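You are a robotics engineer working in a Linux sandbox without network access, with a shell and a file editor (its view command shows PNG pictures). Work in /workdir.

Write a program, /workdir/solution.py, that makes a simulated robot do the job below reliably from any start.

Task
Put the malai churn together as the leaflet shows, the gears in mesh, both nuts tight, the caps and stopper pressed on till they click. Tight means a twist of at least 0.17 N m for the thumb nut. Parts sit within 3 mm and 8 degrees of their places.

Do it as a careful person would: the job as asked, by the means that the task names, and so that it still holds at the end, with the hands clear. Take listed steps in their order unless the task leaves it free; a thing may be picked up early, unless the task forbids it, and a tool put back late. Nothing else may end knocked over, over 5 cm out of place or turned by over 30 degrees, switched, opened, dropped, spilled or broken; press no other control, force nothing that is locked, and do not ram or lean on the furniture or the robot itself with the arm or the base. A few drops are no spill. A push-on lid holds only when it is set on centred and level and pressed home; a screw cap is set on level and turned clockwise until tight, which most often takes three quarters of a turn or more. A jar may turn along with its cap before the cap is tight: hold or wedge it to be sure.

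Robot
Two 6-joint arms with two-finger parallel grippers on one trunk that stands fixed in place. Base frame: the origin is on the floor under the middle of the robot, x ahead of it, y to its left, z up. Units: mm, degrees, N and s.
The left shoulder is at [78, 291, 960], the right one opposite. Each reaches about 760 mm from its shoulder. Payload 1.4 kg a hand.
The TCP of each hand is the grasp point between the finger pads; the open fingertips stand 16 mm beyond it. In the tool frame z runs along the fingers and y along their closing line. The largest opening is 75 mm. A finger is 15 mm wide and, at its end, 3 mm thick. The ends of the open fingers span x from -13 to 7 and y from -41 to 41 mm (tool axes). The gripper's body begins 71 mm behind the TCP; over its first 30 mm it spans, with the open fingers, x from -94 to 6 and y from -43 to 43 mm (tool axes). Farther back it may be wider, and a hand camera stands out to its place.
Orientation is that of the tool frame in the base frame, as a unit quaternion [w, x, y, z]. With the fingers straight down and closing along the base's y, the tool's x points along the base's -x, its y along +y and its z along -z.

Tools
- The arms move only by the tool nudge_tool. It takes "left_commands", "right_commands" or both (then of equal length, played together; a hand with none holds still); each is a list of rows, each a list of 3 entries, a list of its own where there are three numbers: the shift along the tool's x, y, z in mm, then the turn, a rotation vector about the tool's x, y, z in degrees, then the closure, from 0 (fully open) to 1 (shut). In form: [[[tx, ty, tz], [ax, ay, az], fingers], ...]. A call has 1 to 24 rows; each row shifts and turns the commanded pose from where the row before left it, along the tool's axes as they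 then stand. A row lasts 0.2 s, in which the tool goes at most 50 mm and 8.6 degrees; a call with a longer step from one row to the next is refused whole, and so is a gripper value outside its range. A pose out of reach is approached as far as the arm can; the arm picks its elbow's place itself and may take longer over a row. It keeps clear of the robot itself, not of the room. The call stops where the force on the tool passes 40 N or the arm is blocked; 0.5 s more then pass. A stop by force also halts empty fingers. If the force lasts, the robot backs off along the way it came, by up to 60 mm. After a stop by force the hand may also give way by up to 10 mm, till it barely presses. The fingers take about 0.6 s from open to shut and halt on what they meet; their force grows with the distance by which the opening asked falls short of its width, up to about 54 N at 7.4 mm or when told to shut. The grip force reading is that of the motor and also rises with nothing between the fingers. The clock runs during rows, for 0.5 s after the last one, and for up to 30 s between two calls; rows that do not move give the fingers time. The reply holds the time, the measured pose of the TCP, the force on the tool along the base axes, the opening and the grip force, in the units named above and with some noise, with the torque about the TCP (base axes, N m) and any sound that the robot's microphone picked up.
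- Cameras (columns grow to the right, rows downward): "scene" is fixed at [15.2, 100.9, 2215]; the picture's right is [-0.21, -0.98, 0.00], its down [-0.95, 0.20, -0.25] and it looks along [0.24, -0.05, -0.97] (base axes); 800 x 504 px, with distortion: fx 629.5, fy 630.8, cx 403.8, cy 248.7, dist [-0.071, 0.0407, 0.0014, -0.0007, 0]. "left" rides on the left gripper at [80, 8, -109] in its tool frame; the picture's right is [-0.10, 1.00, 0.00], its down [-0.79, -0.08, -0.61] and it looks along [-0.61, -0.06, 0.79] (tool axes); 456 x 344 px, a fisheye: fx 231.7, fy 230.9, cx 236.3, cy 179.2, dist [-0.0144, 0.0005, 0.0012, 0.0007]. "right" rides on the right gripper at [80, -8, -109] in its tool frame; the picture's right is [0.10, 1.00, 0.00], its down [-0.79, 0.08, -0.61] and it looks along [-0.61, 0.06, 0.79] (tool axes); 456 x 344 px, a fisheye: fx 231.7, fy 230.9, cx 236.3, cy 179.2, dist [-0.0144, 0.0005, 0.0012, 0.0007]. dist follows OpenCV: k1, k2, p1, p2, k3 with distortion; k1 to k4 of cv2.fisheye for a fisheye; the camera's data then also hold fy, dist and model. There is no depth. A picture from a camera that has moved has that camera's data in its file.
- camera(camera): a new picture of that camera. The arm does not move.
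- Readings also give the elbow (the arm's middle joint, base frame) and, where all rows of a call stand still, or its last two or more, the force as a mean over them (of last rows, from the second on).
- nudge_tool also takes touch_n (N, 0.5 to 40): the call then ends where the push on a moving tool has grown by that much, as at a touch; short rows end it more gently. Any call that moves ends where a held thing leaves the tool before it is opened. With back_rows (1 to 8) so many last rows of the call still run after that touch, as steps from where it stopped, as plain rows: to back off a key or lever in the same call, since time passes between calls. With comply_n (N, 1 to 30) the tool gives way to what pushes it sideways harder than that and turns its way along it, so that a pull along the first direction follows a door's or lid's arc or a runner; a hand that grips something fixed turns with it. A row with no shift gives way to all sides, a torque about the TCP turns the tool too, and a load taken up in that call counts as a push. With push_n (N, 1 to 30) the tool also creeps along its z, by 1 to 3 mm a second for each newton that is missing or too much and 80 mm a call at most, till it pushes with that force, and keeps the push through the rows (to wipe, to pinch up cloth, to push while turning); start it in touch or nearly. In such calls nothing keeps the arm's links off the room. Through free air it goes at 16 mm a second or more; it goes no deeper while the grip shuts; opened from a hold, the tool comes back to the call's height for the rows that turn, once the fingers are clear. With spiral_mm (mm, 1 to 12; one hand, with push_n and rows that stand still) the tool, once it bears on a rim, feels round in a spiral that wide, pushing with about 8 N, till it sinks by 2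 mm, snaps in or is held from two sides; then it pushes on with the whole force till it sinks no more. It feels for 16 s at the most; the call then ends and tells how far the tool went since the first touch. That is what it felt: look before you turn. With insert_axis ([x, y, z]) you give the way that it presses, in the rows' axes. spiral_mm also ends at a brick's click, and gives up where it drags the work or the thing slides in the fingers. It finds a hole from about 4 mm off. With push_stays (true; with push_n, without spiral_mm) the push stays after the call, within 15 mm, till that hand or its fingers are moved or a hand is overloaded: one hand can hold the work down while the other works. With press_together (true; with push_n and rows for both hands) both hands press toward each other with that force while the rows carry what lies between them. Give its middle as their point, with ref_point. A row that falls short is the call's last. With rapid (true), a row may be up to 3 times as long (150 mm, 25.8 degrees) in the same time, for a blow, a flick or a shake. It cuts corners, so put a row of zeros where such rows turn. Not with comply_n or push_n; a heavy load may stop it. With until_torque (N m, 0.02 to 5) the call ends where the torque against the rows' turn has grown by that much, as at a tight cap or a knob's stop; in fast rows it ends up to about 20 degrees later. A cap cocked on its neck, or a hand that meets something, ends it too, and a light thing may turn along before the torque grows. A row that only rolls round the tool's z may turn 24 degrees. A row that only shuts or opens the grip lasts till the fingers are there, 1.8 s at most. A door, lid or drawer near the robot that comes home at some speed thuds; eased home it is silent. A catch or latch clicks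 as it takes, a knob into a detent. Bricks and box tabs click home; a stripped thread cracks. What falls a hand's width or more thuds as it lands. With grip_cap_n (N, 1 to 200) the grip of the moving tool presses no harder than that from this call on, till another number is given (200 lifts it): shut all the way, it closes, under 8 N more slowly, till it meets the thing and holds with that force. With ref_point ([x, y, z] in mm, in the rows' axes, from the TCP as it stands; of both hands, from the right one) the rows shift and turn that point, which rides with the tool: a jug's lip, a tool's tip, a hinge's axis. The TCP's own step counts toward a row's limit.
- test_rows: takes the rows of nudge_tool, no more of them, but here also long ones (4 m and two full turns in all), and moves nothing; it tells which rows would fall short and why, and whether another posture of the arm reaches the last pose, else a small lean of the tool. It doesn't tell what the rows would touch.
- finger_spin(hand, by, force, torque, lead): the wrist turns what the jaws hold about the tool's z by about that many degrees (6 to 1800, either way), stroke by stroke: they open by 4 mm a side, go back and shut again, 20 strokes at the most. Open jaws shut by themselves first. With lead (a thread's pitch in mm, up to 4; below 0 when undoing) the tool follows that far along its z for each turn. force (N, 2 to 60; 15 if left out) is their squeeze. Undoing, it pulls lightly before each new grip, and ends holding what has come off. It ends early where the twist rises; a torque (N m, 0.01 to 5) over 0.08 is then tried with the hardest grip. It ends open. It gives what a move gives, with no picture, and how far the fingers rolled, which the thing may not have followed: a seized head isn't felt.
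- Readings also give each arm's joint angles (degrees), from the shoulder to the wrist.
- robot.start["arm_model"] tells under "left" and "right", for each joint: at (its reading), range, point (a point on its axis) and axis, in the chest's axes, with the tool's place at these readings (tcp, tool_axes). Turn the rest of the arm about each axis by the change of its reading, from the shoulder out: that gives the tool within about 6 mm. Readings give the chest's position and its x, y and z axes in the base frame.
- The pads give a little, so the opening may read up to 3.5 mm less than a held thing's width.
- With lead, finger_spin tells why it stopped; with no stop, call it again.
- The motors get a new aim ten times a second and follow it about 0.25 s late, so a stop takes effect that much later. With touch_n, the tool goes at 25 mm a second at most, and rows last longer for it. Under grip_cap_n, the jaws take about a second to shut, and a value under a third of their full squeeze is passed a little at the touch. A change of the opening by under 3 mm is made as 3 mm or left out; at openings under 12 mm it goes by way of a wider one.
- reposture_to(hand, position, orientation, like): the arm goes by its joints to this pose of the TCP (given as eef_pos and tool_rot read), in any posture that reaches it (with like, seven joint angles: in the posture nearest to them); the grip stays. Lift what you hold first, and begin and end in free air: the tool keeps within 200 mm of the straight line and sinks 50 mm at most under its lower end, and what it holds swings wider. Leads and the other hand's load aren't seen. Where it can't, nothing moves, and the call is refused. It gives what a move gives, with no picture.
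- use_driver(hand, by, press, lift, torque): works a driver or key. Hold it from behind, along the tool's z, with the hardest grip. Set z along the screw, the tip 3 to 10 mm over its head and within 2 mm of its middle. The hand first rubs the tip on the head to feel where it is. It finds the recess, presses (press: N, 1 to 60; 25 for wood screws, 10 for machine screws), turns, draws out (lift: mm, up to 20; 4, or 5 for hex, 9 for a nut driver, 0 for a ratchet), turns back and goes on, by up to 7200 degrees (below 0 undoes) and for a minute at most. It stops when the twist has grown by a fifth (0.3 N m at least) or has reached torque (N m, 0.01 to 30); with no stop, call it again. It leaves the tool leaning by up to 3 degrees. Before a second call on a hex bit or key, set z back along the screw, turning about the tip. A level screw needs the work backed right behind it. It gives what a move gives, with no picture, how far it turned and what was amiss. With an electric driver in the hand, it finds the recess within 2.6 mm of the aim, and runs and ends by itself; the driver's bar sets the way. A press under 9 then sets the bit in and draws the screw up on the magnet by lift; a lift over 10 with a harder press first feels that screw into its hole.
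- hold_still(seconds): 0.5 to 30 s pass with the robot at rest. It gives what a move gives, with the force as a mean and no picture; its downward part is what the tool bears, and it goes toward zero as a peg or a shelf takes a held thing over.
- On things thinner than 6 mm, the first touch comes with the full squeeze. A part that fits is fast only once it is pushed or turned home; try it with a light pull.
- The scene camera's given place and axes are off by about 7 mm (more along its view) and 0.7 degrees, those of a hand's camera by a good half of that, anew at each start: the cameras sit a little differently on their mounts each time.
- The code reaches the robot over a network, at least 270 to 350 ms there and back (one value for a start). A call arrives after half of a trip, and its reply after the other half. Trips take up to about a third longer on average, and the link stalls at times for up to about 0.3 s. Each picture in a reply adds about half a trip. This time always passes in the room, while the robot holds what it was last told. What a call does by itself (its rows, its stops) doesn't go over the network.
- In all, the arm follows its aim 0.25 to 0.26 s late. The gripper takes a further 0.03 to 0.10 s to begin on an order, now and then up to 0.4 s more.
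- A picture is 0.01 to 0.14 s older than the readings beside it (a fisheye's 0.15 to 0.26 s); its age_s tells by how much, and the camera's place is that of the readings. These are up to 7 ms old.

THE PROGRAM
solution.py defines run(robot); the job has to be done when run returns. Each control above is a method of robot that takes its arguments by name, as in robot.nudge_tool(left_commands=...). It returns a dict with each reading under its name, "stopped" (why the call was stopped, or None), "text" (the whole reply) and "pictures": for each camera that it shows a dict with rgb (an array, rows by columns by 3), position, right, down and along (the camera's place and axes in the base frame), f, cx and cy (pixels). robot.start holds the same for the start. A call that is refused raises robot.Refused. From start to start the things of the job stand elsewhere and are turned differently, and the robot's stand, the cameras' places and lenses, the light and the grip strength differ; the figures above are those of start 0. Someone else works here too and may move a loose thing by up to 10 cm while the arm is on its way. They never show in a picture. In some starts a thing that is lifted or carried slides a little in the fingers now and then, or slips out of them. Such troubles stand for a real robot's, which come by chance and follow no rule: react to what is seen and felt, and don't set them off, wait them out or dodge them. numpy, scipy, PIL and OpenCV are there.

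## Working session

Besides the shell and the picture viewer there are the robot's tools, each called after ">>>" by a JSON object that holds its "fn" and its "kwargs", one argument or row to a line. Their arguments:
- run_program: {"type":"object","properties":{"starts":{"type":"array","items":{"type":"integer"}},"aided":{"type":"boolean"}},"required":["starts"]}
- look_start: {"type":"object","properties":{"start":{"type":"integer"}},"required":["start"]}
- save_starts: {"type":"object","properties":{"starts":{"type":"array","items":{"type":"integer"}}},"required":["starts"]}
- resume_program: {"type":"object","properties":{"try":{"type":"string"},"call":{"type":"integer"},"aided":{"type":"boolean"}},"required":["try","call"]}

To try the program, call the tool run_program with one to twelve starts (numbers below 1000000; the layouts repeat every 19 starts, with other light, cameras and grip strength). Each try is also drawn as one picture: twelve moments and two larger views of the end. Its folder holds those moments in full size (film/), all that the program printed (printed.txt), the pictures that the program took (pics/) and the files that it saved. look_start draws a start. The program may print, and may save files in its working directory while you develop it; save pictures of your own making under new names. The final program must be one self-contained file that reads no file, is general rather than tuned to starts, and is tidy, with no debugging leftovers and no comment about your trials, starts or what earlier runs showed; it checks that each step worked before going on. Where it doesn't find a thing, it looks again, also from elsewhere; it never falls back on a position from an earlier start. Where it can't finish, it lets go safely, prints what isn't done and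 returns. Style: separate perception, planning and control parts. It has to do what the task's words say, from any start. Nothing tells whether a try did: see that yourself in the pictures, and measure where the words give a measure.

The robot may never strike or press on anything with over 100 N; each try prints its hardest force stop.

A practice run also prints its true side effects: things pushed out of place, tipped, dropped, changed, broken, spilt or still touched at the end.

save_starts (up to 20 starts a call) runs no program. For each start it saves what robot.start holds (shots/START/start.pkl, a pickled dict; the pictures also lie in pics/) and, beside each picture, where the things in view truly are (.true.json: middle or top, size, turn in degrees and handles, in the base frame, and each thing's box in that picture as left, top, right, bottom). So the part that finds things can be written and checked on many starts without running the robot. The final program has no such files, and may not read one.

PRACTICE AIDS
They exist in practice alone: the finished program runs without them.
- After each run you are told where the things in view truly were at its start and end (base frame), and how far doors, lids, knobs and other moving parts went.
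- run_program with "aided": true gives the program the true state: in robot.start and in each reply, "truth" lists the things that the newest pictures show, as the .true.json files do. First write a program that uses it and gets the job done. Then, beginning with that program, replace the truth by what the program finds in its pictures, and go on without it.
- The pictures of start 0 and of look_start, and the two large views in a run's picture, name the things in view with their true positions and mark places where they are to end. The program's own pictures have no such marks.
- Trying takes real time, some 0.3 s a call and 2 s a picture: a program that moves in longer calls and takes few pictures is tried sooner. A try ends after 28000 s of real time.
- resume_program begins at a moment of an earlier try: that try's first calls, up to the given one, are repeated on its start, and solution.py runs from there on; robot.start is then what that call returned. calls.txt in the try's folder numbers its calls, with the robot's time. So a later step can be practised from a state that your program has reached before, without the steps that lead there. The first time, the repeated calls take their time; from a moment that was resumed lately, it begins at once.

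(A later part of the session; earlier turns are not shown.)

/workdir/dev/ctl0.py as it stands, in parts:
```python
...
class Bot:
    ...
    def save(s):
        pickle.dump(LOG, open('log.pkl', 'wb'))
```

View /workdir/tmp/end036.png

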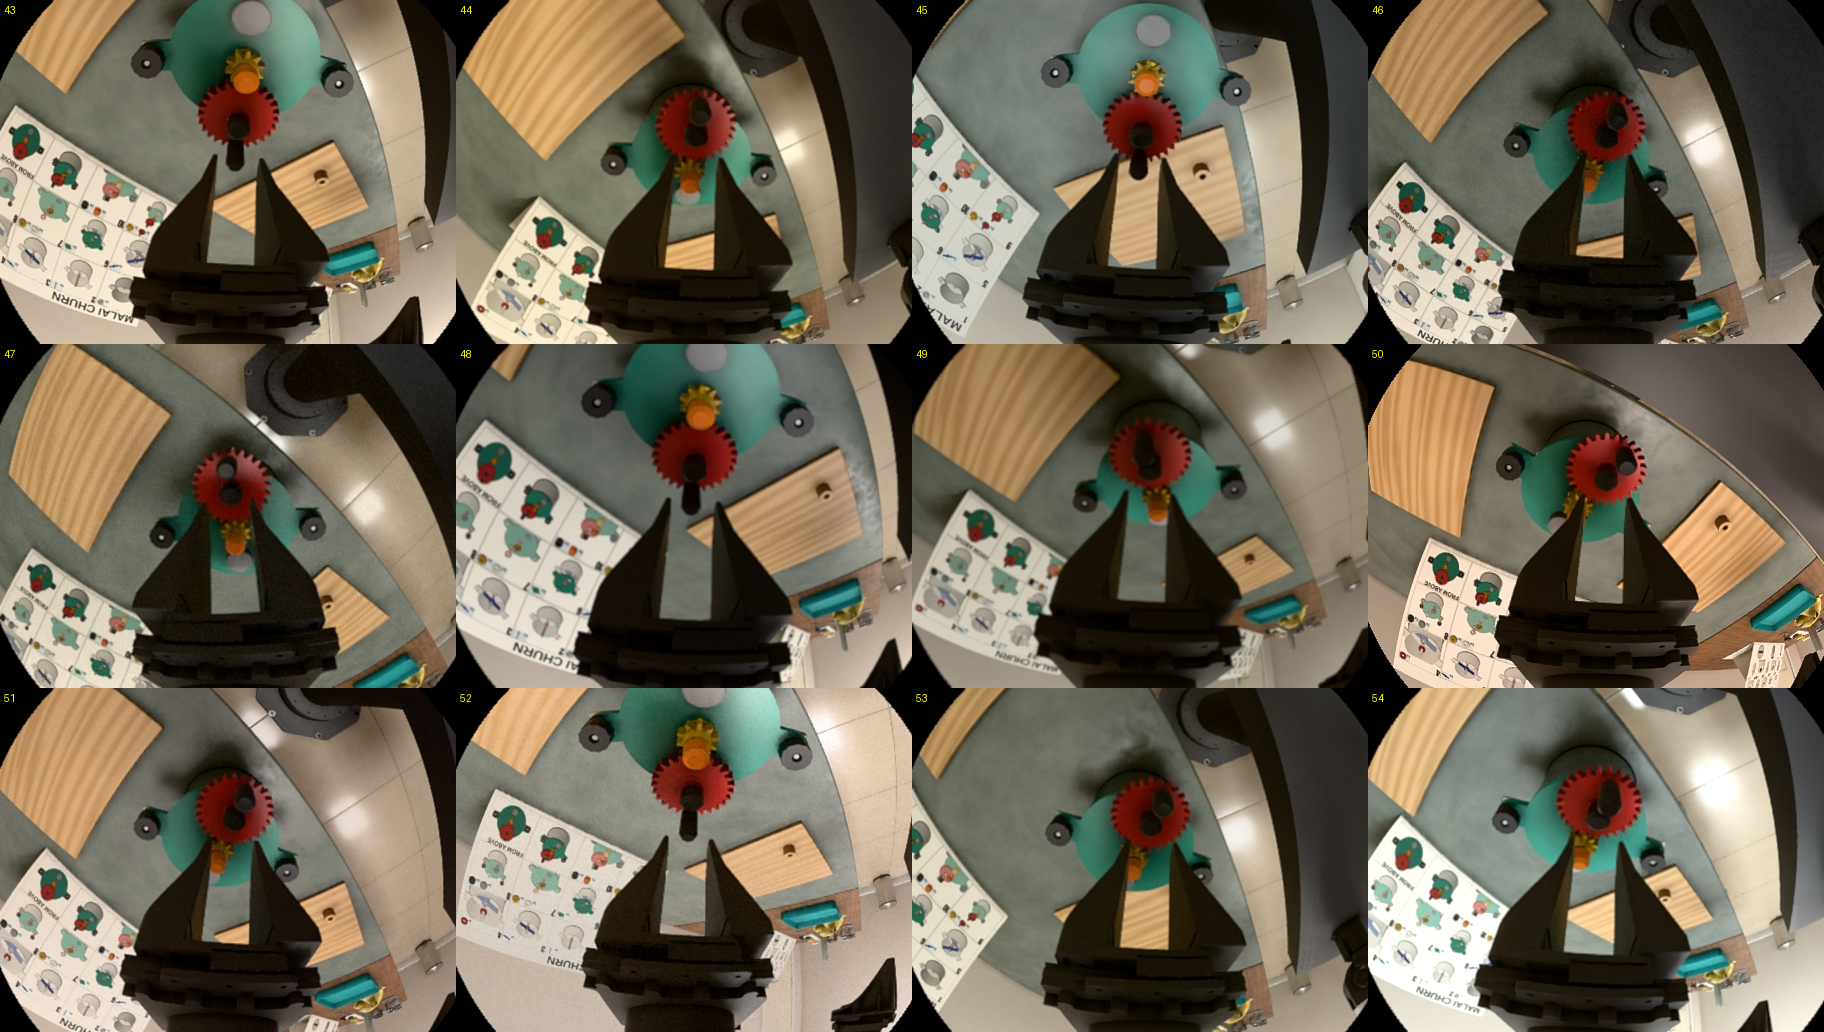

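>>> {"fn": "run_program", "kwargs": {
  "starts": [74,75,76,77,78,79,80,93,85,86,112,100]
}}

```text
start 74: the program ran to its end; ended at 2567 s after 1286 calls; force stops 0; side effects: none; picture: runs/037_start74/film.png
truly, at the start (base frame, mm): churn pot middle [251.0, 104.0, 792.0], turned -125.0 degrees; churn spindle middle [243.0, 377.0, 810.0], turned -80.0 degrees; churn paddle middle [187.0, 441.0, 759.0], turned 28.0 degrees; churn paddle middle [233.0, 560.0, 759.0], turned 126.0 degrees; paddle spacer middle [323.0, 348.0, 754.0], turned -94.0 degrees; churn lid middle [388.0, 530.0, 769.0], turned -166.0 degrees; brass bush middle [298.0, -166.0, 757.0], turned 61.0 degrees; small gear middle [331.0, -107.0, 759.0], turned -142.0 degrees; thrust ring middle [245.0, -77.0, 752.0], turned -72.0 degrees; crank gear middle [411.0, -132.0, 771.0], turned -139.0 degrees; axle cap middle [419.0, -215.0, 757.0], turned -91.0 degrees; spindle cap middle [167.0, -162.0, 747.0], turned -100.0 degrees; filler stopper middle [305.0, -216.0, 758.0], turned -95.0 degrees; thumb nut middle [257.0, -145.0, 757.0], turned -107.0 degrees; thumb nut middle [456.0, -250.0, 757.0], turned 39.0 degrees; gear board middle [340.0, -153.0, 745.0], turned -95.0 degrees
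truly, at the end (base frame, mm): churn pot middle [288.0, 51.0, 792.0], turned -52.0 degrees; churn paddle middle [288.0, 50.0, 805.0], turned -177.0 degrees; churn lid middle [288.0, 50.0, 844.0], turned 128.0 degrees; brass bush middle [288.0, 50.0, 832.0], turned -4.0 degrees; small gear middle [288.0, 50.0, 848.0], turned 123.0 degrees; crank gear middle [253.0, 22.0, 861.0], turned 130.0 degrees; axle cap middle [254.0, 23.0, 861.0], turned -53.0 degrees; spindle cap middle [289.0, 50.0, 865.0], turned -161.0 degrees; filler stopper middle [317.0, 72.0, 833.0], turned -60.0 degrees; thumb nut middle [243.0, 108.0, 838.0], turned 108.0 degrees; thumb nut middle [333.0, -6.0, 838.0], turned 64.0 degrees; paddle board middle [320.0, 461.0, 754.0], turned -80.0 degrees; gear board middle [340.0, -153.0, 745.0], turned -95.0 degrees
The churn is put together.

start 75: the program ran to its end; ended at 1996 s after 1024 calls; force stops 0; side effects: none; picture: runs/037_start75/film.png
truly, at the start (base frame, mm): churn pot middle [329.0, -29.0, 792.0], turned -48.0 degrees; churn spindle middle [266.0, 169.0, 810.0], turned -89.0 degrees; churn paddle middle [354.0, 346.0, 759.0], turned -16.0 degrees; churn paddle middle [193.0, 159.0, 751.0], turned 113.0 degrees; paddle spacer middle [523.0, 152.0, 744.0], turned 177.0 degrees; churn lid middle [412.0, 201.0, 769.0], turned 98.0 degrees; brass bush middle [271.0, -226.0, 757.0], turned -85.0 degrees; small gear middle [508.0, -236.0, 759.0], turned -118.0 degrees; thrust ring middle [234.0, -285.0, 751.0], turned 97.0 degrees; crank gear middle [506.0, -338.0, 771.0], turned 62.0 degrees; axle cap middle [422.0, -260.0, 757.0], turned 158.0 degrees; spindle cap middle [246.0, -343.0, 757.0],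 turned -171.0 degrees; filler stopper middle [297.0, -395.0, 758.0], turned 134.0 degrees; thumb nut middle [336.0, -341.0, 757.0], turned 176.0 degrees; thumb nut middle [286.0, -349.0, 757.0], turned 78.0 degrees; gear board middle [378.0, -297.0, 745.0], turned -85.0 degrees
truly, at the end (base frame, mm): churn pot middle [328.0, -30.0, 792.0], turned -51.0 degrees; churn spindle middle [327.0, -30.0, 806.0], turned -112.0 degrees; churn lid middle [327.0, -30.0, 844.0], turned 129.0 degrees; brass bush middle [327.0, -30.0, 832.0], turned -73.0 degrees; small gear middle [327.0, -30.0, 848.0], turned -51.0 degrees; thrust ring middle [293.0, -58.0, 838.0], turned 84.0 degrees; crank gear middle [292.0, -58.0, 861.0], turned 129.0 degrees; axle cap middle [293.0, -58.0, 861.0], turned -166.0 degrees; spindle cap middle [327.0, -30.0, 865.0], turned -59.0 degrees; filler stopper middle [355.0, -8.0, 833.0], turned -172.0 degrees; thumb nut middle [374.0, -86.0, 838.0], turned -144.0 degrees; thumb nut middle [281.0, 27.0, 838.0], turned 133.0 degrees; gear board middle [378.0, -297.0, 745.0], turned -85.0 degrees; paddle board middle [355.0, 241.0, 754.0], turned -89.0 degrees
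While fitting the gear: the gear is not where it was
The churn is put together.

start 76: the program ran to its end; ended at 1946 s after 999 calls; force stops 0; side effects: none; picture: runs/037_start76/film.png
truly, at the start (base frame, mm): churn pot middle [466.0, 73.0, 792.0], turned 178.0 degrees; churn spindle middle [370.0, 305.0, 810.0], turned -99.0 degrees; churn paddle middle [317.0, 383.0, 751.0], turned -140.0 degrees; churn paddle middle [323.0, 510.0, 751.0], turned -102.0 degrees; paddle spacer middle [464.0, 241.0, 754.0], turned 150.0 degrees; churn lid middle [555.0, 441.0, 769.0], turned 140.0 degrees; brass bush middle [470.0, -218.0, 757.0], turned -141.0 degrees; small gear middle [319.0, -231.0, 755.0], turned 2.0 degrees; thrust ring middle [517.0, -281.0, 752.0], turned -73.0 degrees; crank gear middle [481.0, -139.0, 771.0], turned -35.0 degrees; axle cap middle [412.0, -178.0, 757.0], turned 89.0 degrees; spindle cap middle [311.0, -189.0, 747.0], turned 47.0 degrees; filler stopper middle [580.0, -266.0, 758.0], turned -159.0 degrees; thumb nut middle [396.0, -268.0, 757.0], turned -164.0 degrees; thumb nut middle [604.0, -131.0, 757.0], turned -16.0 degrees; paddle board middle [470.0, 361.0, 754.0], turned -99.0 degrees
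truly, at the end (base frame, mm): churn pot middle [361.0, 3.0, 792.0], turned 126.0 degrees; churn spindle middle [361.0, 3.0, 806.0], turned -121.0 degrees; churn lid middle [360.0, 2.0, 844.0], turned 126.0 degrees; brass bush middle [360.0, 3.0, 832.0], turned -125.0 degrees; small gear middle [360.0, 3.0, 848.0], turned -11.0 degrees; thrust ring middle [325.0, -23.0, 838.0], turned -29.0 degrees; crank gear middle [324.0, -24.0, 861.0], turned 125.0 degrees; axle cap middle [324.0, -23.0, 861.0], turned 125.0 degrees; spindle cap middle [361.0, 3.0, 865.0], turned 93.0 degrees; filler stopper middle [389.0, 24.0, 833.0], turned -124.0 degrees; thumb nut middle [318.0, 62.0, 838.0], turned -128.0 degrees; thumb nut middle [403.0, -56.0, 838.0], turned -2.0 degrees; paddle board middle [470.0, 361.0, 754.0], turned -98.0 degrees; gear board middle [467.0, -210.0, 745.0], turned -90.0 degrees
The churn is put together.

start 77: the program ran to its end; ended at 2082 s after 1078 calls; force stops 0; side effects: none; picture: runs/037_start77/film.png
truly, at the start (base frame, mm): churn pot middle [385.0, -15.0, 792.0], turned -114.0 degrees; churn spindle middle [328.0, 204.0, 810.0], turned -91.0 degrees; churn paddle middle [342.0, 365.0, 759.0], turned 68.0 degrees; churn paddle middle [259.0, 358.0, 749.0], turned 94.0 degrees; paddle spacer middle [354.0, 239.0, 754.0], turned 47.0 degrees; churn lid middle [574.0, 319.0, 767.0], turned -79.0 degrees; brass bush middle [392.0, -272.0, 757.0], turned -78.0 degrees; small gear middle [314.0, -392.0, 759.0], turned 93.0 degrees; thrust ring middle [271.0, -330.0, 748.0], turned -165.0 degrees; crank gear middle [487.0, -255.0, 771.0], turned -90.0 degrees; spindle cap middle [474.0, -311.0, 757.0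], turned 70.0 degrees; filler stopper middle [409.0, -332.0, 758.0], turned -175.0 degrees; thumb nut middle [528.0, -388.0, 757.0], turned 57.0 degrees; thumb nut middle [329.0, -334.0, 757.0], turned 76.0 degrees; paddle board middle [419.0, 273.0, 754.0], turned -91.0 degrees; gear board middle [417.0, -310.0, 745.0], turned -90.0 degrees
truly, at the end (base frame, mm): churn pot middle [300.0, -11.0, 792.0], turned -67.0 degrees; churn spindle middle [300.0, -11.0, 806.0], turned -131.0 degrees; churn lid middle [299.0, -12.0, 844.0], turned 113.0 degrees; brass bush middle [300.0, -12.0, 832.0], turned -67.0 degrees; small gear middle [300.0, -11.0, 848.0], turned 111.0 degrees; thrust ring middle [258.0, -28.0, 838.0], turned -14.0 degrees; crank gear middle [259.0, -29.0, 861.0], turned 113.0 degrees; axle cap middle [259.0, -29.0, 861.0], turned 75.0 degrees; spindle cap middle [300.0, -11.0, 865.0], turned 120.0 degrees; filler stopper middle [332.0, 2.0, 833.0], turned -120.0 degrees; thumb nut middle [272.0, 56.0, 838.0], turned 110.0 degrees; thumb nut middle [328.0, -79.0, 838.0], turned 97.0 degrees; gear board middle [417.0, -310.0, 745.0], turned -90.0 degrees; paddle board middle [419.0, 273.0, 754.0], turned -91.0 degrees
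While fitting the lid: the lid is not where it was
The churn is put together.

start 78: the program ran to its end; ended at 2356 s after 1210 calls; force stops 0; side effects: none; picture: runs/037_start78/film.png
truly, at the start (base frame, mm): churn pot middle [310.0, 119.0, 792.0], turned 151.0 degrees; churn spindle middle [278.0, 287.0, 810.0], turned -86.0 degrees; churn paddle middle [216.0, 385.0, 758.0], turned -13.0 degrees; churn paddle middle [427.0, 275.0, 759.0], turned 173.0 degrees; paddle spacer middle [219.0, 444.0, 754.0], turned 66.0 degrees; churn lid middle [513.0, 422.0, 767.0], turned 58.0 degrees; brass bush middle [344.0, -254.0, 757.0], turned -35.0 degrees; small gear middle [216.0, -140.0, 754.0], turned 50.0 degrees; thrust ring middle [509.0, -127.0, 750.0], turned 179.0 degrees; crank gear middle [412.0, -156.0, 771.0], turned 46.0 degrees; axle cap middle [316.0, -147.0, 757.0], turned 103.0 degrees; spindle cap middle [531.0, -262.0, 747.0], turned 85.0 degrees; filler stopper middle [271.0, -270.0, 758.0], turned 66.0 degrees; thumb nut middle [502.0, -225.0, 757.0], turned -1.0 degrees; thumb nut middle [459.0, -293.0, 757.0], turned 103.0 degrees; gear board middle [367.0, -210.0, 745.0], turned -90.0 degrees
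truly, at the end (base frame, mm): churn pot middle [324.0, -2.0, 792.0], turned 148.0 degrees; churn spindle middle [323.0, -2.0, 806.0], turned -101.0 degrees; churn lid middle [323.0, -3.0, 844.0], turned -32.0 degrees; brass bush middle [323.0, -2.0, 832.0], turned 18.0 degrees; small gear middle [324.0, -2.0, 848.0], turned -101.0 degrees; crank gear middle [346.0, 35.0, 861.0], turned -32.0 degrees; axle cap middle [346.0, 35.0, 861.0], turned 130.0 degrees; spindle cap middle [323.0, -2.0, 865.0], turned 94.0 degrees; filler stopper middle [304.0, -33.0, 833.0], turned 91.0 degrees; thumb nut middle [262.0, 37.0, 838.0], turned 24.0 degrees; thumb nut middle [385.0, -41.0, 838.0], turned 131.0 degrees; paddle board middle [363.0, 363.0, 754.0], turned -86.0 degrees; gear board middle [367.0, -211.0, 745.0], turned -90.0 degrees
While fitting the paddle: the paddle does not go into its place
The churn is put together.

start 79: the program ran to its end; ended at 2119 s after 1079 calls; force stops 0; side effects: none; picture: runs/037_start79/film.png
truly, at the start (base frame, mm): churn pot middle [486.0, 119.0, 792.0], turned -28.0 degrees; churn spindle middle [373.0, 361.0, 810.0], turned -92.0 degrees; churn paddle middle [300.0, 459.0, 751.0], turned 80.0 degrees; churn paddle middle [438.0, 575.0, 751.0], turned -141.0 degrees; paddle spacer middle [334.0, 276.0, 744.0], turned 168.0 degrees; churn lid middle [553.0, 343.0, 769.0], turned -171.0 degrees; brass bush middle [469.0, -152.0, 757.0], turned -10.0 degrees; small gear middle [421.0, -65.0, 759.0], turned 61.0 degrees; thrust ring middle [423.0, -177.0, 752.0], turned 71.0 degrees; crank gear middle [317.0, -130.0, 769.0], turned 94.0 degrees; axle cap middle [600.0, -102.0, 757.0], turned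 -104.0 degrees; spindle cap middle [387.0, -182.0, 757.0], turned 5.0 degrees; filler stopper middle [391.0, -241.0, 758.0], turned 149.0 degrees; thumb nut middle [389.0, -140.0, 757.0], turned -27.0 degrees; thumb nut middle [601.0, -250.0, 757.0], turned -41.0 degrees; gear board middle [467.0, -160.0, 745.0], turned -90.0 degrees
truly, at the end (base frame, mm): churn pot middle [339.0, 50.0, 792.0], turned -39.0 degrees; churn spindle middle [339.0, 50.0, 806.0], turned -97.0 degrees; churn lid middle [338.0, 49.0, 844.0], turned 141.0 degrees; brass bush middle [339.0, 50.0, 832.0], turned 10.0 degrees; small gear middle [339.0, 50.0, 848.0], turned 143.0 degrees; thrust ring middle [311.0, 15.0, 838.0], turned 93.0 degrees; crank gear middle [311.0, 15.0, 861.0], turned 141.0 degrees; axle cap middle [311.0, 15.0, 861.0], turned -73.0 degrees; spindle cap middle [339.0, 50.0, 865.0], turned 48.0 degrees; filler stopper middle [361.0, 77.0, 833.0], turned -175.0 degrees; thumb nut middle [396.0, 5.0, 838.0], turned -38.0 degrees; thumb nut middle [282.0, 96.0, 838.0], turned -2.0 degrees; paddle board middle [465.0, 428.0, 754.0], turned -92.0 degrees; gear board middle [467.0, -160.0, 745.0], turned -90.0 degrees
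The churn is put together.

start 80: the program ran to its end; ended at 1939 s after 987 calls; force stops 0; side effects: none; picture: runs/037_start80/film.png
truly, at the start (base frame, mm): churn pot middle [396.0, 43.0, 792.0], turned -43.0 degrees; churn spindle middle [337.0, 266.0, 810.0], turned -90.0 degrees; churn paddle middle [262.0, 431.0, 751.0], turned 116.0 degrees; churn paddle middle [347.0, 431.0, 759.0], turned 88.0 degrees; paddle spacer middle [422.0, 455.0, 754.0], turned 98.0 degrees; churn lid middle [494.0, 337.0, 769.0], turned -90.0 degrees; brass bush middle [405.0, -334.0, 757.0], turned 164.0 degrees; small gear middle [410.0, -198.0, 759.0], turned 94.0 degrees; thrust ring middle [474.0, -279.0, 752.0], turned 29.0 degrees; crank gear middle [549.0, -227.0, 771.0], turned -113.0 degrees; axle cap middle [263.0, -317.0, 747.0], turned -82.0 degrees; spindle cap middle [382.0, -257.0, 757.0], turned -89.0 degrees; filler stopper middle [322.0, -334.0, 758.0], turned -152.0 degrees; thumb nut middle [313.0, -215.0, 757.0], turned 119.0 degrees; thumb nut middle [419.0, -291.0, 757.0], turned -160.0 degrees; gear board middle [422.0, -244.0, 745.0], turned -89.0 degrees
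truly, at the end (base frame, mm): churn pot middle [313.0, 4.0, 792.0], turned -43.0 degrees; churn spindle middle [314.0, 4.0, 806.0], turned -105.0 degrees; churn lid middle [314.0, 4.0, 844.0], turned 137.0 degrees; brass bush middle [314.0, 4.0, 832.0], turned -144.0 degrees; small gear middle [314.0, 4.0, 848.0], turned -155.0 degrees; thrust ring middle [284.0, -29.0, 838.0], turned 72.0 degrees; crank gear middle [284.0, -29.0, 861.0], turned 137.0 degrees; axle cap middle [284.0, -29.0, 861.0], turned -5.0 degrees; spindle cap middle [314.0, 4.0, 865.0], turned -58.0 degrees; filler stopper middle [338.0, 30.0, 833.0], turned -104.0 degrees; thumb nut middle [367.0, -46.0, 838.0], turned 122.0 degrees; thumb nut middle [260.0, 54.0, 838.0], turned -111.0 degrees; paddle board middle [426.0, 337.0, 754.0], turned -90.0 degrees; gear board middle [422.0, -244.0, 745.0], turned -89.0 degrees
The churn is put together.

start 93: the program ran to its end; ended at 3022 s after 1474 calls; force stops 0; side effects: none; picture: runs/037_start93/film.png
truly, at the start (base frame, mm): churn pot middle [251.0, 104.0, 792.0], turned -125.0 degrees; churn spindle middle [243.0, 377.0, 810.0], turned -80.0 degrees; churn paddle middle [187.0, 441.0, 759.0], turned 28.0 degrees; churn paddle middle [233.0, 560.0, 759.0], turned 126.0 degrees; paddle spacer middle [323.0, 348.0, 754.0], turned -94.0 degrees; churn lid middle [388.0, 530.0, 769.0], turned -166.0 degrees; brass bush middle [298.0, -166.0, 757.0], turned 61.0 degrees; small gear middle [331.0, -107.0, 759.0], turned -142.0 degrees; thrust ring middle [245.0, -77.0, 752.0], turned -72.0 degrees; crank gear middle [411.0, -132.0, 771.0], turned -139.0 degrees; axle cap middle [419.0, -215.0, 757.0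], turned -91.0 degrees; spindle cap middle [167.0, -162.0, 747.0], turned -100.0 degrees; filler stopper middle [305.0, -216.0, 758.0], turned -95.0 degrees; thumb nut middle [257.0, -145.0, 757.0], turned -107.0 degrees; thumb nut middle [456.0, -250.0, 757.0], turned 39.0 degrees; gear board middle [340.0, -153.0, 745.0], turned -95.0 degrees
truly, at the end (base frame, mm): churn pot middle [288.0, 51.0, 792.0], turned -52.0 degrees; churn lid middle [288.0, 51.0, 844.0], turned 128.0 degrees; brass bush middle [288.0, 51.0, 832.0], turned 73.0 degrees; small gear middle [289.0, 51.0, 848.0], turned -121.0 degrees; crank gear middle [253.0, 23.0, 861.0], turned 127.0 degrees; axle cap middle [253.0, 24.0, 861.0], turned -51.0 degrees; spindle cap middle [289.0, 51.0, 865.0], turned 124.0 degrees; filler stopper middle [317.0, 73.0, 833.0], turned -25.0 degrees; thumb nut middle [244.0, 109.0, 838.0], turned 142.0 degrees; thumb nut middle [333.0, -6.0, 838.0], turned 62.0 degrees; paddle board middle [320.0, 461.0, 754.0], turned -80.0 degrees; gear board middle [340.0, -153.0, 745.0], turned -95.0 degrees
While fitting the stopper: the stopper is not where it was
While fitting the stopper: the stopper is not where it was
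While fitting the stopper: the stopper is not where it was
While fitting the stopper: the stopper is not where it was
While fitting the stopper: the stopper is not where it was
While fitting the stopper: the stopper is not where it was
While fitting the stopper: the stopper is not where it was
While fitting the spindle cap: there is no way to take the spindle cap to its place
The churn is put together.

start 85: the program ran to its end; ended at 1922 s after 995 calls; force stops 0; side effects: none; picture: runs/037_start85/film.png
truly, at the start (base frame, mm): churn pot middle [431.0, 4.0, 792.0], turned 35.0 degrees; churn spindle middle [391.0, 237.0, 810.0], turned -87.0 degrees; churn paddle middle [331.0, 175.0, 749.0], turned 108.0 degrees; churn paddle middle [447.0, 223.0, 759.0], turned 121.0 degrees; paddle spacer middle [308.0, 386.0, 744.0], turned 20.0 degrees; churn lid middle [621.0, 363.0, 768.0], turned 132.0 degrees; brass bush middle [570.0, -274.0, 757.0], turned -39.0 degrees; small gear middle [473.0, -194.0, 759.0], turned -69.0 degrees; thrust ring middle [435.0, -354.0, 752.0], turned 169.0 degrees; crank gear middle [590.0, -173.0, 771.0], turned 147.0 degrees; axle cap middle [313.0, -164.0, 749.0], turned 92.0 degrees; spindle cap middle [312.0, -222.0, 747.0], turned -50.0 degrees; filler stopper middle [420.0, -244.0, 758.0], turned -102.0 degrees; thumb nut middle [359.0, -350.0, 757.0], turned 0.0 degrees; thumb nut middle [437.0, -306.0, 757.0], turned -142.0 degrees; gear board middle [467.0, -260.0, 745.0], turned -90.0 degrees
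truly, at the end (base frame, mm): churn pot middle [356.0, 5.0, 792.0], turned -44.0 degrees; churn spindle middle [355.0, 5.0, 806.0], turned -108.0 degrees; churn lid middle [355.0, 5.0, 844.0], turned 136.0 degrees; brass bush middle [354.0, 5.0, 832.0], turned 3.0 degrees; small gear middle [355.0, 4.0, 848.0], turned -113.0 degrees; thrust ring middle [324.0, -26.0, 838.0], turned -130.0 degrees; crank gear middle [325.0, -27.0, 861.0], turned 136.0 degrees; axle cap middle [324.0, -27.0, 861.0], turned 180.0 degrees; spindle cap middle [355.0, 4.0, 865.0], turned 7.0 degrees; filler stopper middle [380.0, 31.0, 833.0], turned -60.0 degrees; thumb nut middle [303.0, 56.0, 838.0], turned 65.0 degrees; thumb nut middle [408.0, -46.0, 838.0], turned -129.0 degrees; gear board middle [467.0, -260.0, 745.0], turned -90.0 degrees; paddle board middle [476.0, 312.0, 754.0], turned -87.0 degrees
The churn is put together.

start 86: the program ran to its end; ended at 2231 s after 1191 calls; force stops 0; side effects: none; picture: runs/037_start86/film.png
truly, at the start (base frame, mm): churn pot middle [379.0, -3.0, 792.0], turned 5.0 degrees; churn spindle middle [277.0, 250.0, 810.0], turned -90.0 degrees; churn paddle middle [429.0, 424.0, 759.0], turned 65.0 degrees; churn paddle middle [194.0, 294.0, 751.0], turned 100.0 degrees; paddle spacer middle [265.0, 189.0, 750.0], turned -131.0 degrees; churn lid middle [395.0, 245.0, 769.0], turned -62.0 degrees; brass bush middle [378.0, -203.0, 757.0], turned 108.0 degrees; small gear middle [221.0, -293.0, 759.0], turned 70.0 degrees; thrust ring middle [383.0, -300.0, 752.0], turned 67.0 degrees; crank gear middle [460.0, -202.0, 771.0], turned 61.0 degrees; axle cap middle [400.0, -347.0, 757.0], turned -19.0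 degrees; spindle cap middle [506.0, -293.0, 747.0], turned -158.0 degrees; filler stopper middle [370.0, -255.0, 758.0], turned 1.0 degrees; thumb nut middle [232.0, -355.0, 757.0], turned -94.0 degrees; thumb nut middle [297.0, -334.0, 757.0], turned -21.0 degrees; gear board middle [339.0, -288.0, 745.0], turned -92.0 degrees
truly, at the end (base frame, mm): churn pot middle [320.0, 1.0, 792.0], turned -60.0 degrees; churn spindle middle [320.0, 1.0, 806.0], turned -122.0 degrees; churn lid middle [319.0, 1.0, 844.0], turned -60.0 degrees; brass bush middle [319.0, 1.0, 832.0], turned 126.0 degrees; small gear middle [319.0, 1.0, 848.0], turned -62.0 degrees; thrust ring middle [357.0, 23.0, 838.0], turned 96.0 degrees; crank gear middle [358.0, 23.0, 861.0], turned -60.0 degrees; axle cap middle [357.0, 23.0, 861.0], turned 30.0 degrees; spindle cap middle [320.0, 1.0, 865.0], turned -103.0 degrees; filler stopper middle [288.0, -17.0, 833.0], turned 29.0 degrees; thumb nut middle [284.0, 64.0, 838.0], turned -105.0 degrees; thumb nut middle [357.0, -62.0, 838.0], turned -6.0 degrees; gear board middle [339.0, -288.0, 745.0], turned -92.0 degrees; paddle board middle [369.0, 320.0, 754.0], turned -90.0 degrees
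While fitting the paddle: the left arm fell short: stopped in row 6 (left hand): the held thing left the tool; the commanded pose is now the measured one
The churn is put together.

start 112: the program ran to its end; ended at 2192 s after 1171 calls; force stops 0; side effects: none; picture: runs/037_start112/film.png
truly, at the start (base frame, mm): churn pot middle [251.0, 104.0, 792.0], turned -125.0 degrees; churn spindle middle [243.0, 377.0, 810.0], turned -80.0 degrees; churn paddle middle [187.0, 441.0, 759.0], turned 28.0 degrees; churn paddle middle [233.0, 560.0, 759.0], turned 126.0 degrees; paddle spacer middle [323.0, 348.0, 754.0], turned -94.0 degrees; churn lid middle [388.0, 530.0, 769.0], turned -166.0 degrees; brass bush middle [298.0, -166.0, 757.0], turned 61.0 degrees; small gear middle [331.0, -107.0, 759.0], turned -142.0 degrees; thrust ring middle [245.0, -77.0, 752.0], turned -72.0 degrees; crank gear middle [411.0, -132.0, 771.0], turned -139.0 degrees; axle cap middle [419.0, -215.0, 757.0], turned -91.0 degrees; spindle cap middle [167.0, -162.0, 747.0], turned -100.0 degrees; filler stopper middle [305.0, -216.0, 758.0], turned -95.0 degrees; thumb nut middle [257.0, -145.0, 757.0], turned -107.0 degrees; thumb nut middle [456.0, -250.0, 757.0], turned 39.0 degrees; gear board middle [340.0, -153.0, 745.0], turned -95.0 degrees
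truly, at the end (base frame, mm): churn pot middle [285.0, 49.0, 792.0], turned -55.0 degrees; churn spindle middle [285.0, 49.0, 806.0], turned -123.0 degrees; churn lid middle [285.0, 48.0, 844.0], turned 124.0 degrees; brass bush middle [285.0, 48.0, 832.0], turned 71.0 degrees; small gear middle [285.0, 48.0, 848.0], turned -125.0 degrees; thrust ring middle [249.0, 23.0, 838.0], turned -98.0 degrees; crank gear middle [248.0, 23.0, 861.0], turned 125.0 degrees; axle cap middle [248.0, 23.0, 861.0], turned -59.0 degrees; spindle cap middle [285.0, 49.0, 865.0], turned -132.0 degrees; filler stopper middle [314.0, 68.0, 833.0], turned -72.0 degrees; thumb nut middle [244.0, 109.0, 838.0], turned 139.0 degrees; thumb nut middle [326.0, -11.0, 838.0], turned 62.0 degrees; paddle board middle [320.0, 461.0, 754.0], turned -80.0 degrees; gear board middle [340.0, -154.0, 745.0], turned -95.0 degrees
While fitting the spindle cap: the right arm fell short: out of reach
The churn is put together.

start 100: the program ran to its end; ended at 2112 s after 1096 calls; force stops 0; side effects: none; picture: runs/037_start100/film.png
truly, at the start (base frame, mm): churn pot middle [430.0, 27.0, 792.0], turned 164.0 degrees; churn spindle middle [346.0, 256.0, 810.0], turned -88.0 degrees; churn paddle middle [320.0, 395.0, 759.0], turned 85.0 degrees; churn paddle middle [547.0, 405.0, 759.0], turned -143.0 degrees; paddle spacer middle [259.0, 240.0, 744.0], turned -162.0 degrees; churn lid middle [528.0, 243.0, 769.0], turned 92.0 degrees; brass bush middle [257.0, -195.0, 751.0], turned -84.0 degrees; small gear middle [258.0, -293.0, 755.0], turned 67.0 degrees; thrust ring middle [436.0, -252.0, 752.0], turned -113.0 degrees; crank gear middle [468.0, -204.0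, 771.0], turned 168.0 degrees; axle cap middle [365.0, -222.0, 757.0], turned -72.0 degrees; spindle cap middle [308.0, -215.0, 757.0], turned -140.0 degrees; filler stopper middle [312.0, -316.0, 758.0], turned -13.0 degrees; thumb nut middle [445.0, -332.0, 757.0], turned -75.0 degrees; thumb nut middle [559.0, -315.0, 752.0], turned -91.0 degrees; gear board middle [408.0, -243.0, 745.0], turned -92.0 degrees
truly, at the end (base frame, mm): churn pot middle [316.0, -4.0, 792.0], turned 136.0 degrees; churn spindle middle [316.0, -4.0, 806.0], turned -108.0 degrees; churn lid middle [316.0, -5.0, 844.0], turned -44.0 degrees; brass bush middle [316.0, -4.0, 832.0], turned -84.0 degrees; small gear middle [316.0, -4.0, 848.0], turned -49.0 degrees; thrust ring middle [346.0, 27.0, 838.0], turned -94.0 degrees; crank gear middle [346.0, 27.0, 861.0], turned -44.0 degrees; axle cap middle [346.0, 27.0, 861.0], turned -43.0 degrees; spindle cap middle [316.0, -4.0, 865.0], turned -102.0 degrees; filler stopper middle [291.0, -31.0, 833.0], turned 33.0 degrees; thumb nut middle [263.0, 47.0, 838.0], turned -25.0 degrees; thumb nut middle [369.0, -55.0, 838.0], turned -16.0 degrees; gear board middle [408.0, -243.0, 745.0], turned -92.0 degrees; paddle board middle [434.0, 329.0, 754.0], turned -88.0 degrees
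While fitting the nut: the nut is not where it was
The churn is put together.
```

```bash
cd /workdir; md5sum solution.py tmp/final_036.py; python3 - <<'E'
import glob,os,json
from PIL import Image, ImageDraw
ims=[]
for s in [74, 75, 76, 77, 78, 79, 80, 93, 85, 86, 112, 100]:
    fs=sorted(glob.glob(f'runs/037_start{s}/pics/*.png'), key=lambda f:int(os.path.basename(f).split('_')[0]))
    ims.append((s,fs[-1]))
W=Image.new('RGB',(456*4,344*3))
for i,(s,f) in enumerate(ims):
    im=Image.open(f).convert('RGB').resize((456,344))
    ImageDraw.Draw(im).text((4,4),str(s),fill=(255,255,0))
    W.paste(im,((i%4)*456,(i//4)*344))
W.save('tmp/end037.png')
E
```

```text
b3a9e5691b9bdc264cdc750b703bc0dc  solution.py
b3a9e5691b9bdc264cdc750b703bc0dc  tmp/final_036.py
```

View /workdir/tmp/end037.png

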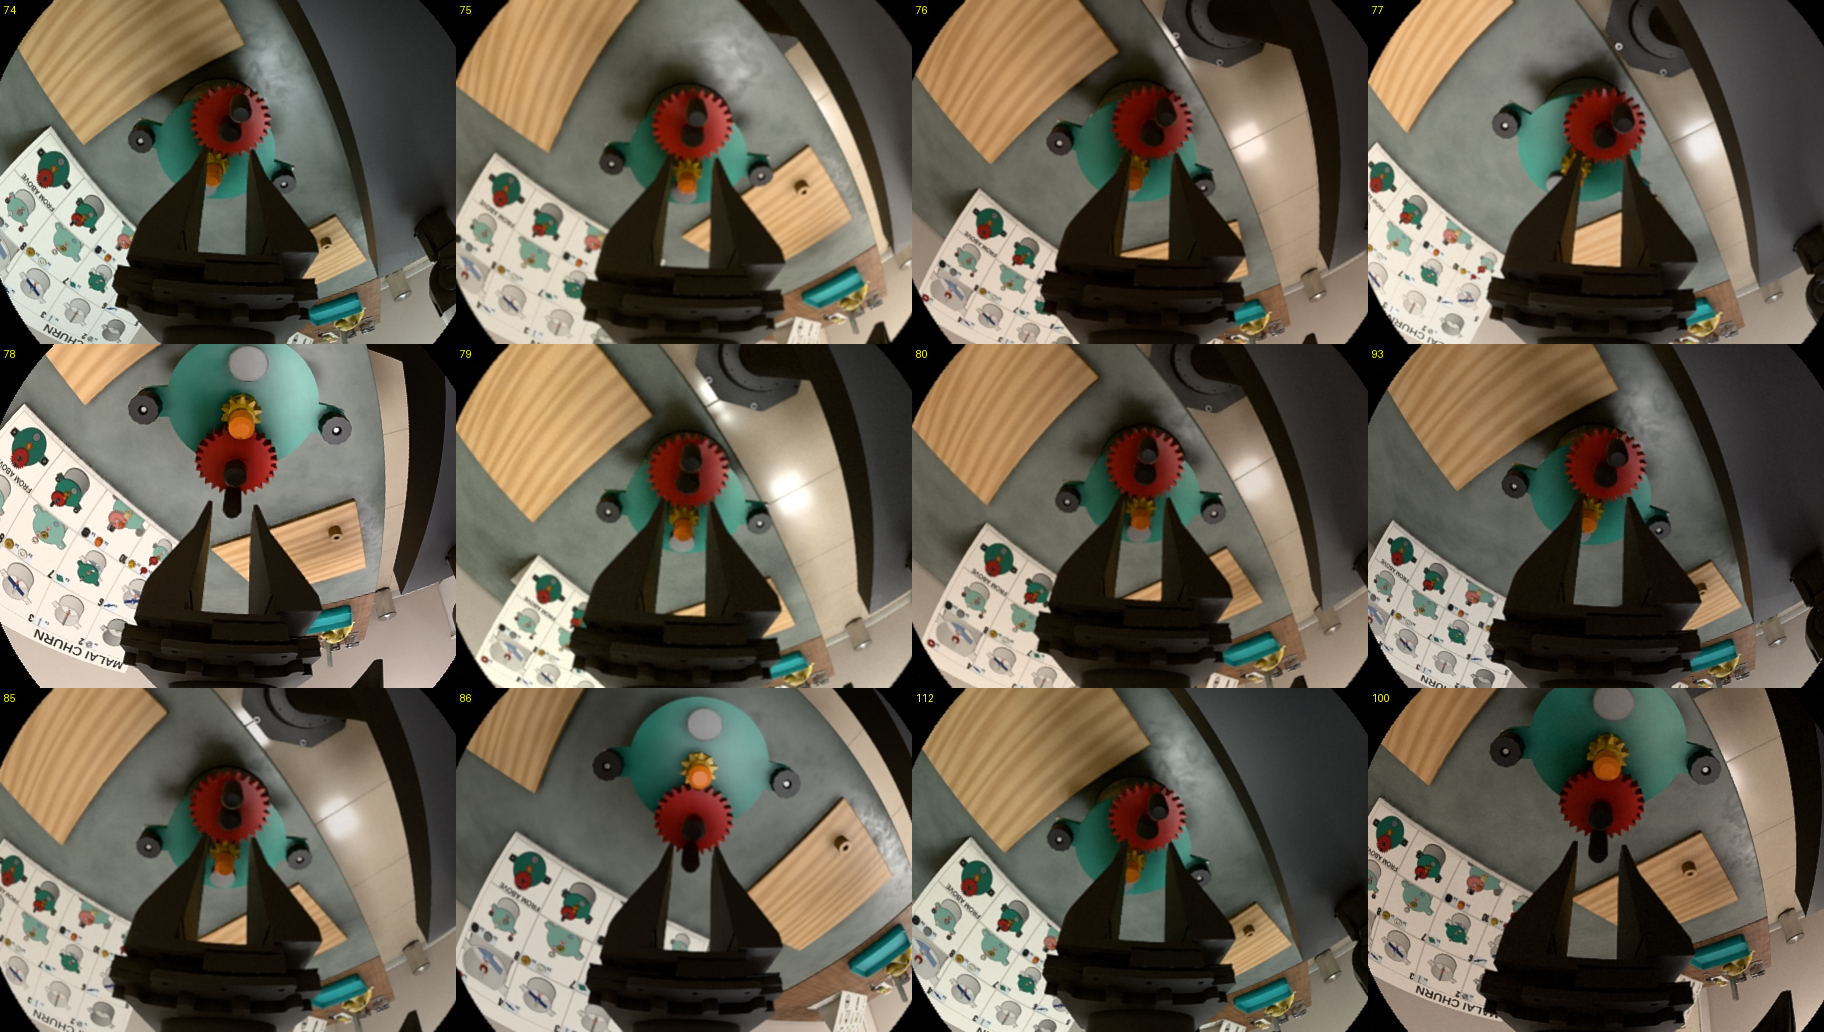

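```bash
cd /workdir; grep -n -i "paddle" src/b_*.py src/h_job.py | head -60; wc -l src/*; grep -n "is not where it was" -B30 -A10 src/*.py | head -150
```

```text
src/b_things.py:43:    "paddle": Solid(prism(0, 18.3, circle(10.9), hexagon(8.75)[::-1, ::-1]), prism(0, 18.3, rectangle(8, 45, -1.75, 1.75)),
src/b_things.py:80:    "paddle": Kind("blue", 13, 9.15, range(0, 180, 10), (), (11.7, 0, -11.7), (12, 30), 35, two_faced=True, bladed=True),
src/b_things.py:139:ACROSS_PADDLE = (0, 180, 15, -15, 165, 195, 30, -30, 150, 210)
src/b_things.py:143:    "paddle": from_above(21.8, 7.0, 3, yaws=ACROSS_PADDLE),
src/b_things.py:159:    "paddle": [(21.8, (0, 0, 12), turned_about_z(EY, ACROSS_PADDLE)), (18.3, (25, 0, 9.15), ACROSS_BLADE, (7, 4), (0,)),
src/b_things.py:190:    Place("paddle", "spindle", MIDDLE, 24.7, [ON_SPINDLE], (-30, 150), 12),
src/b_things.py:192:    Place("paddle", "spindle", MIDDLE, 51.0, [ON_SPINDLE], (30, 210), 4),
   290 src/a_geometry.py
   205 src/b_things.py
   145 src/c_robot.py
   344 src/d_perception.py
   451 src/e_survey.py
   419 src/f_planning.py
   348 src/g_control.py
   722 src/h_job.py
  2924 total
src/h_job.py-141-        """Seeks a part on the whole table: from high up, then by outline alone, then from nearer."""
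src/h_job.py-142-        views = self.survey()
src/h_job.py-143-        if name == "spindle":
src/h_job.py-144-            self.spot_spindle(views)
src/h_job.py-145-            return
src/h_job.py-146-        self.search(name, views)
src/h_job.py-147-        self.search(name, views, by_colour=False)
src/h_job.py-148-        for board, x, y in itertools.product(self.world.boards, (-110, 110), (-100, 100)):
src/h_job.py-149-            if self.wanting(name) > 0:
src/h_job.py-150-                self.search(name, self.look_at(apply(board.T, [x, y, 15]), 110), 1)
src/h_job.py-151-
src/h_job.py-152-    def inspect(self, churn):
src/h_job.py-153-        """Fits the churn anew to pictures of it from three sides."""
src/h_job.py-154-        churn.views = []
src/h_job.py-155-        if not any([churn.see(view) for view in self.look_at(apply(churn["pot"].T, EZ * RIM), 50)]):
src/h_job.py-156-            self.find_churn(churn)
src/h_job.py-157-
src/h_job.py-158-    def find_churn(self, churn):
src/h_job.py-159-        middle = churn["pot"].middle[:2]
src/h_job.py-160-        score, found = find_pot(self.survey(), middle - 200, middle + 200, churn["lid"] is not None)
src/h_job.py-161-        log('FOUND CHURN %.2f' % score, truth(found))  #D
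src/h_job.py-162-        if score > 0.25:
src/h_job.py-163-            churn.relocate(found)
src/h_job.py-164-
src/h_job.py-165-
src/h_job.py-166-# ======================================================================================================
src/h_job.py-167-# The job: handling things
src/h_job.py-168-# ======================================================================================================
src/h_job.py-169-
src/h_job.py-170-class Missing(Trouble):
src/h_job.py:171:    """A part is not where it was thought to be."""
src/h_job.py-172-
src/h_job.py-173-    def __init__(self, part):
src/h_job.py:174:        super().__init__(f"the {part.name} is not where it was")
src/h_job.py-175-        self.part = part
src/h_job.py-176-
src/h_job.py-177-
src/h_job.py-178-class Misfit(Trouble):
src/h_job.py-179-    """A part does not go into its place."""
src/h_job.py-180-
src/h_job.py-181-
src/h_job.py-182-class Handler:
src/h_job.py-183-    """Takes parts and puts them down, watching all the while."""
src/h_job.py-184-
--
src/h_job.py-477-            astray = None if self.push(part, place) else self.find_astray(part, place)
src/h_job.py-478-        self.unsure.remove(part)
src/h_job.py-479-        if astray:
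src/h_job.py-480-            self.churn.remove(place)
src/h_job.py-481-            part.T, part.flat = astray.T, False
src/h_job.py-482-            raise Trouble(f"the {part.name} is not down in its place")
src/h_job.py-483-
src/h_job.py-484-    def finish(self, place):
src/h_job.py-485-        part = self.churn.filled[place]
src/h_job.py-486-        if part in self.unsure:
src/h_job.py-487-            self.make_sure(part, place)
src/h_job.py-488-        if place.home == "screw":
src/h_job.py-489-            self.screw(part, place)
src/h_job.py-490-
src/h_job.py-491-    def take_nut(self, arm, nut, skip, force):
src/h_job.py-492-        """Winds the open hand back round a nut on its stud, and grips it. Returns the postures that turn it from there."""
src/h_job.py-493-        self.churn.see(arm.look())
src/h_job.py-494-        point = apply(nut.T, NUT_PINCH)
src/h_job.py-495-        stroke = Planner(self.world, arm, NUT_OPENING, [nut]).stroke(point)
src/h_job.py-496-        if len(stroke) < 5:
src/h_job.py-497-            raise Trouble("there is no room to turn the nut")
src/h_job.py-498-        now = int(np.argmin([abs(q[5] - arm.q[5]) for q in stroke]))
src/h_job.py-499-        first = min(skip, len(stroke) - 5)
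src/h_job.py-500-        arm.follow(stroke[first:now + 1][::-1] or stroke[now:first + 1], free=False)
src/h_job.py-501-        self.handler.come_down(arm, PAD, point, 1.5)
src/h_job.py-502-        arm.shut(force)
src/h_job.py-503-        log(' shut', apply(arm.T, PAD) - point, arm.width, truth(nut))  #D
src/h_job.py-504-        if not arm.grips(UPRIGHT_GRIPS["nut"][0].width):
src/h_job.py-505-            arm.open_to(NUT_OPENING)
src/h_job.py-506-            self.unsure.add(nut)
src/h_job.py:507:            raise Trouble("the nut is not where it was on its stud")
src/h_job.py-508-        return stroke[first + 1:]
src/h_job.py-509-
src/h_job.py-510-    def run_down(self, arm, stroke, high, idle):
src/h_job.py-511-        """Turns a nut lightly, piece by piece, and notes the twist in idle. Returns how far, and whether it met its seat."""
src/h_job.py-512-        start, before = apply(arm.T, PAD), arm.q[5]
src/h_job.py-513-        piece, most_drift = (11, 6.0) if high else (4, 4.5)
src/h_job.py-514-        for k in range(0, len(stroke), piece):
src/h_job.py-515-            try:
src/h_job.py-516-                arm.follow(stroke[k:k + piece], free=False)
src/h_job.py-517-            except Halted:
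```

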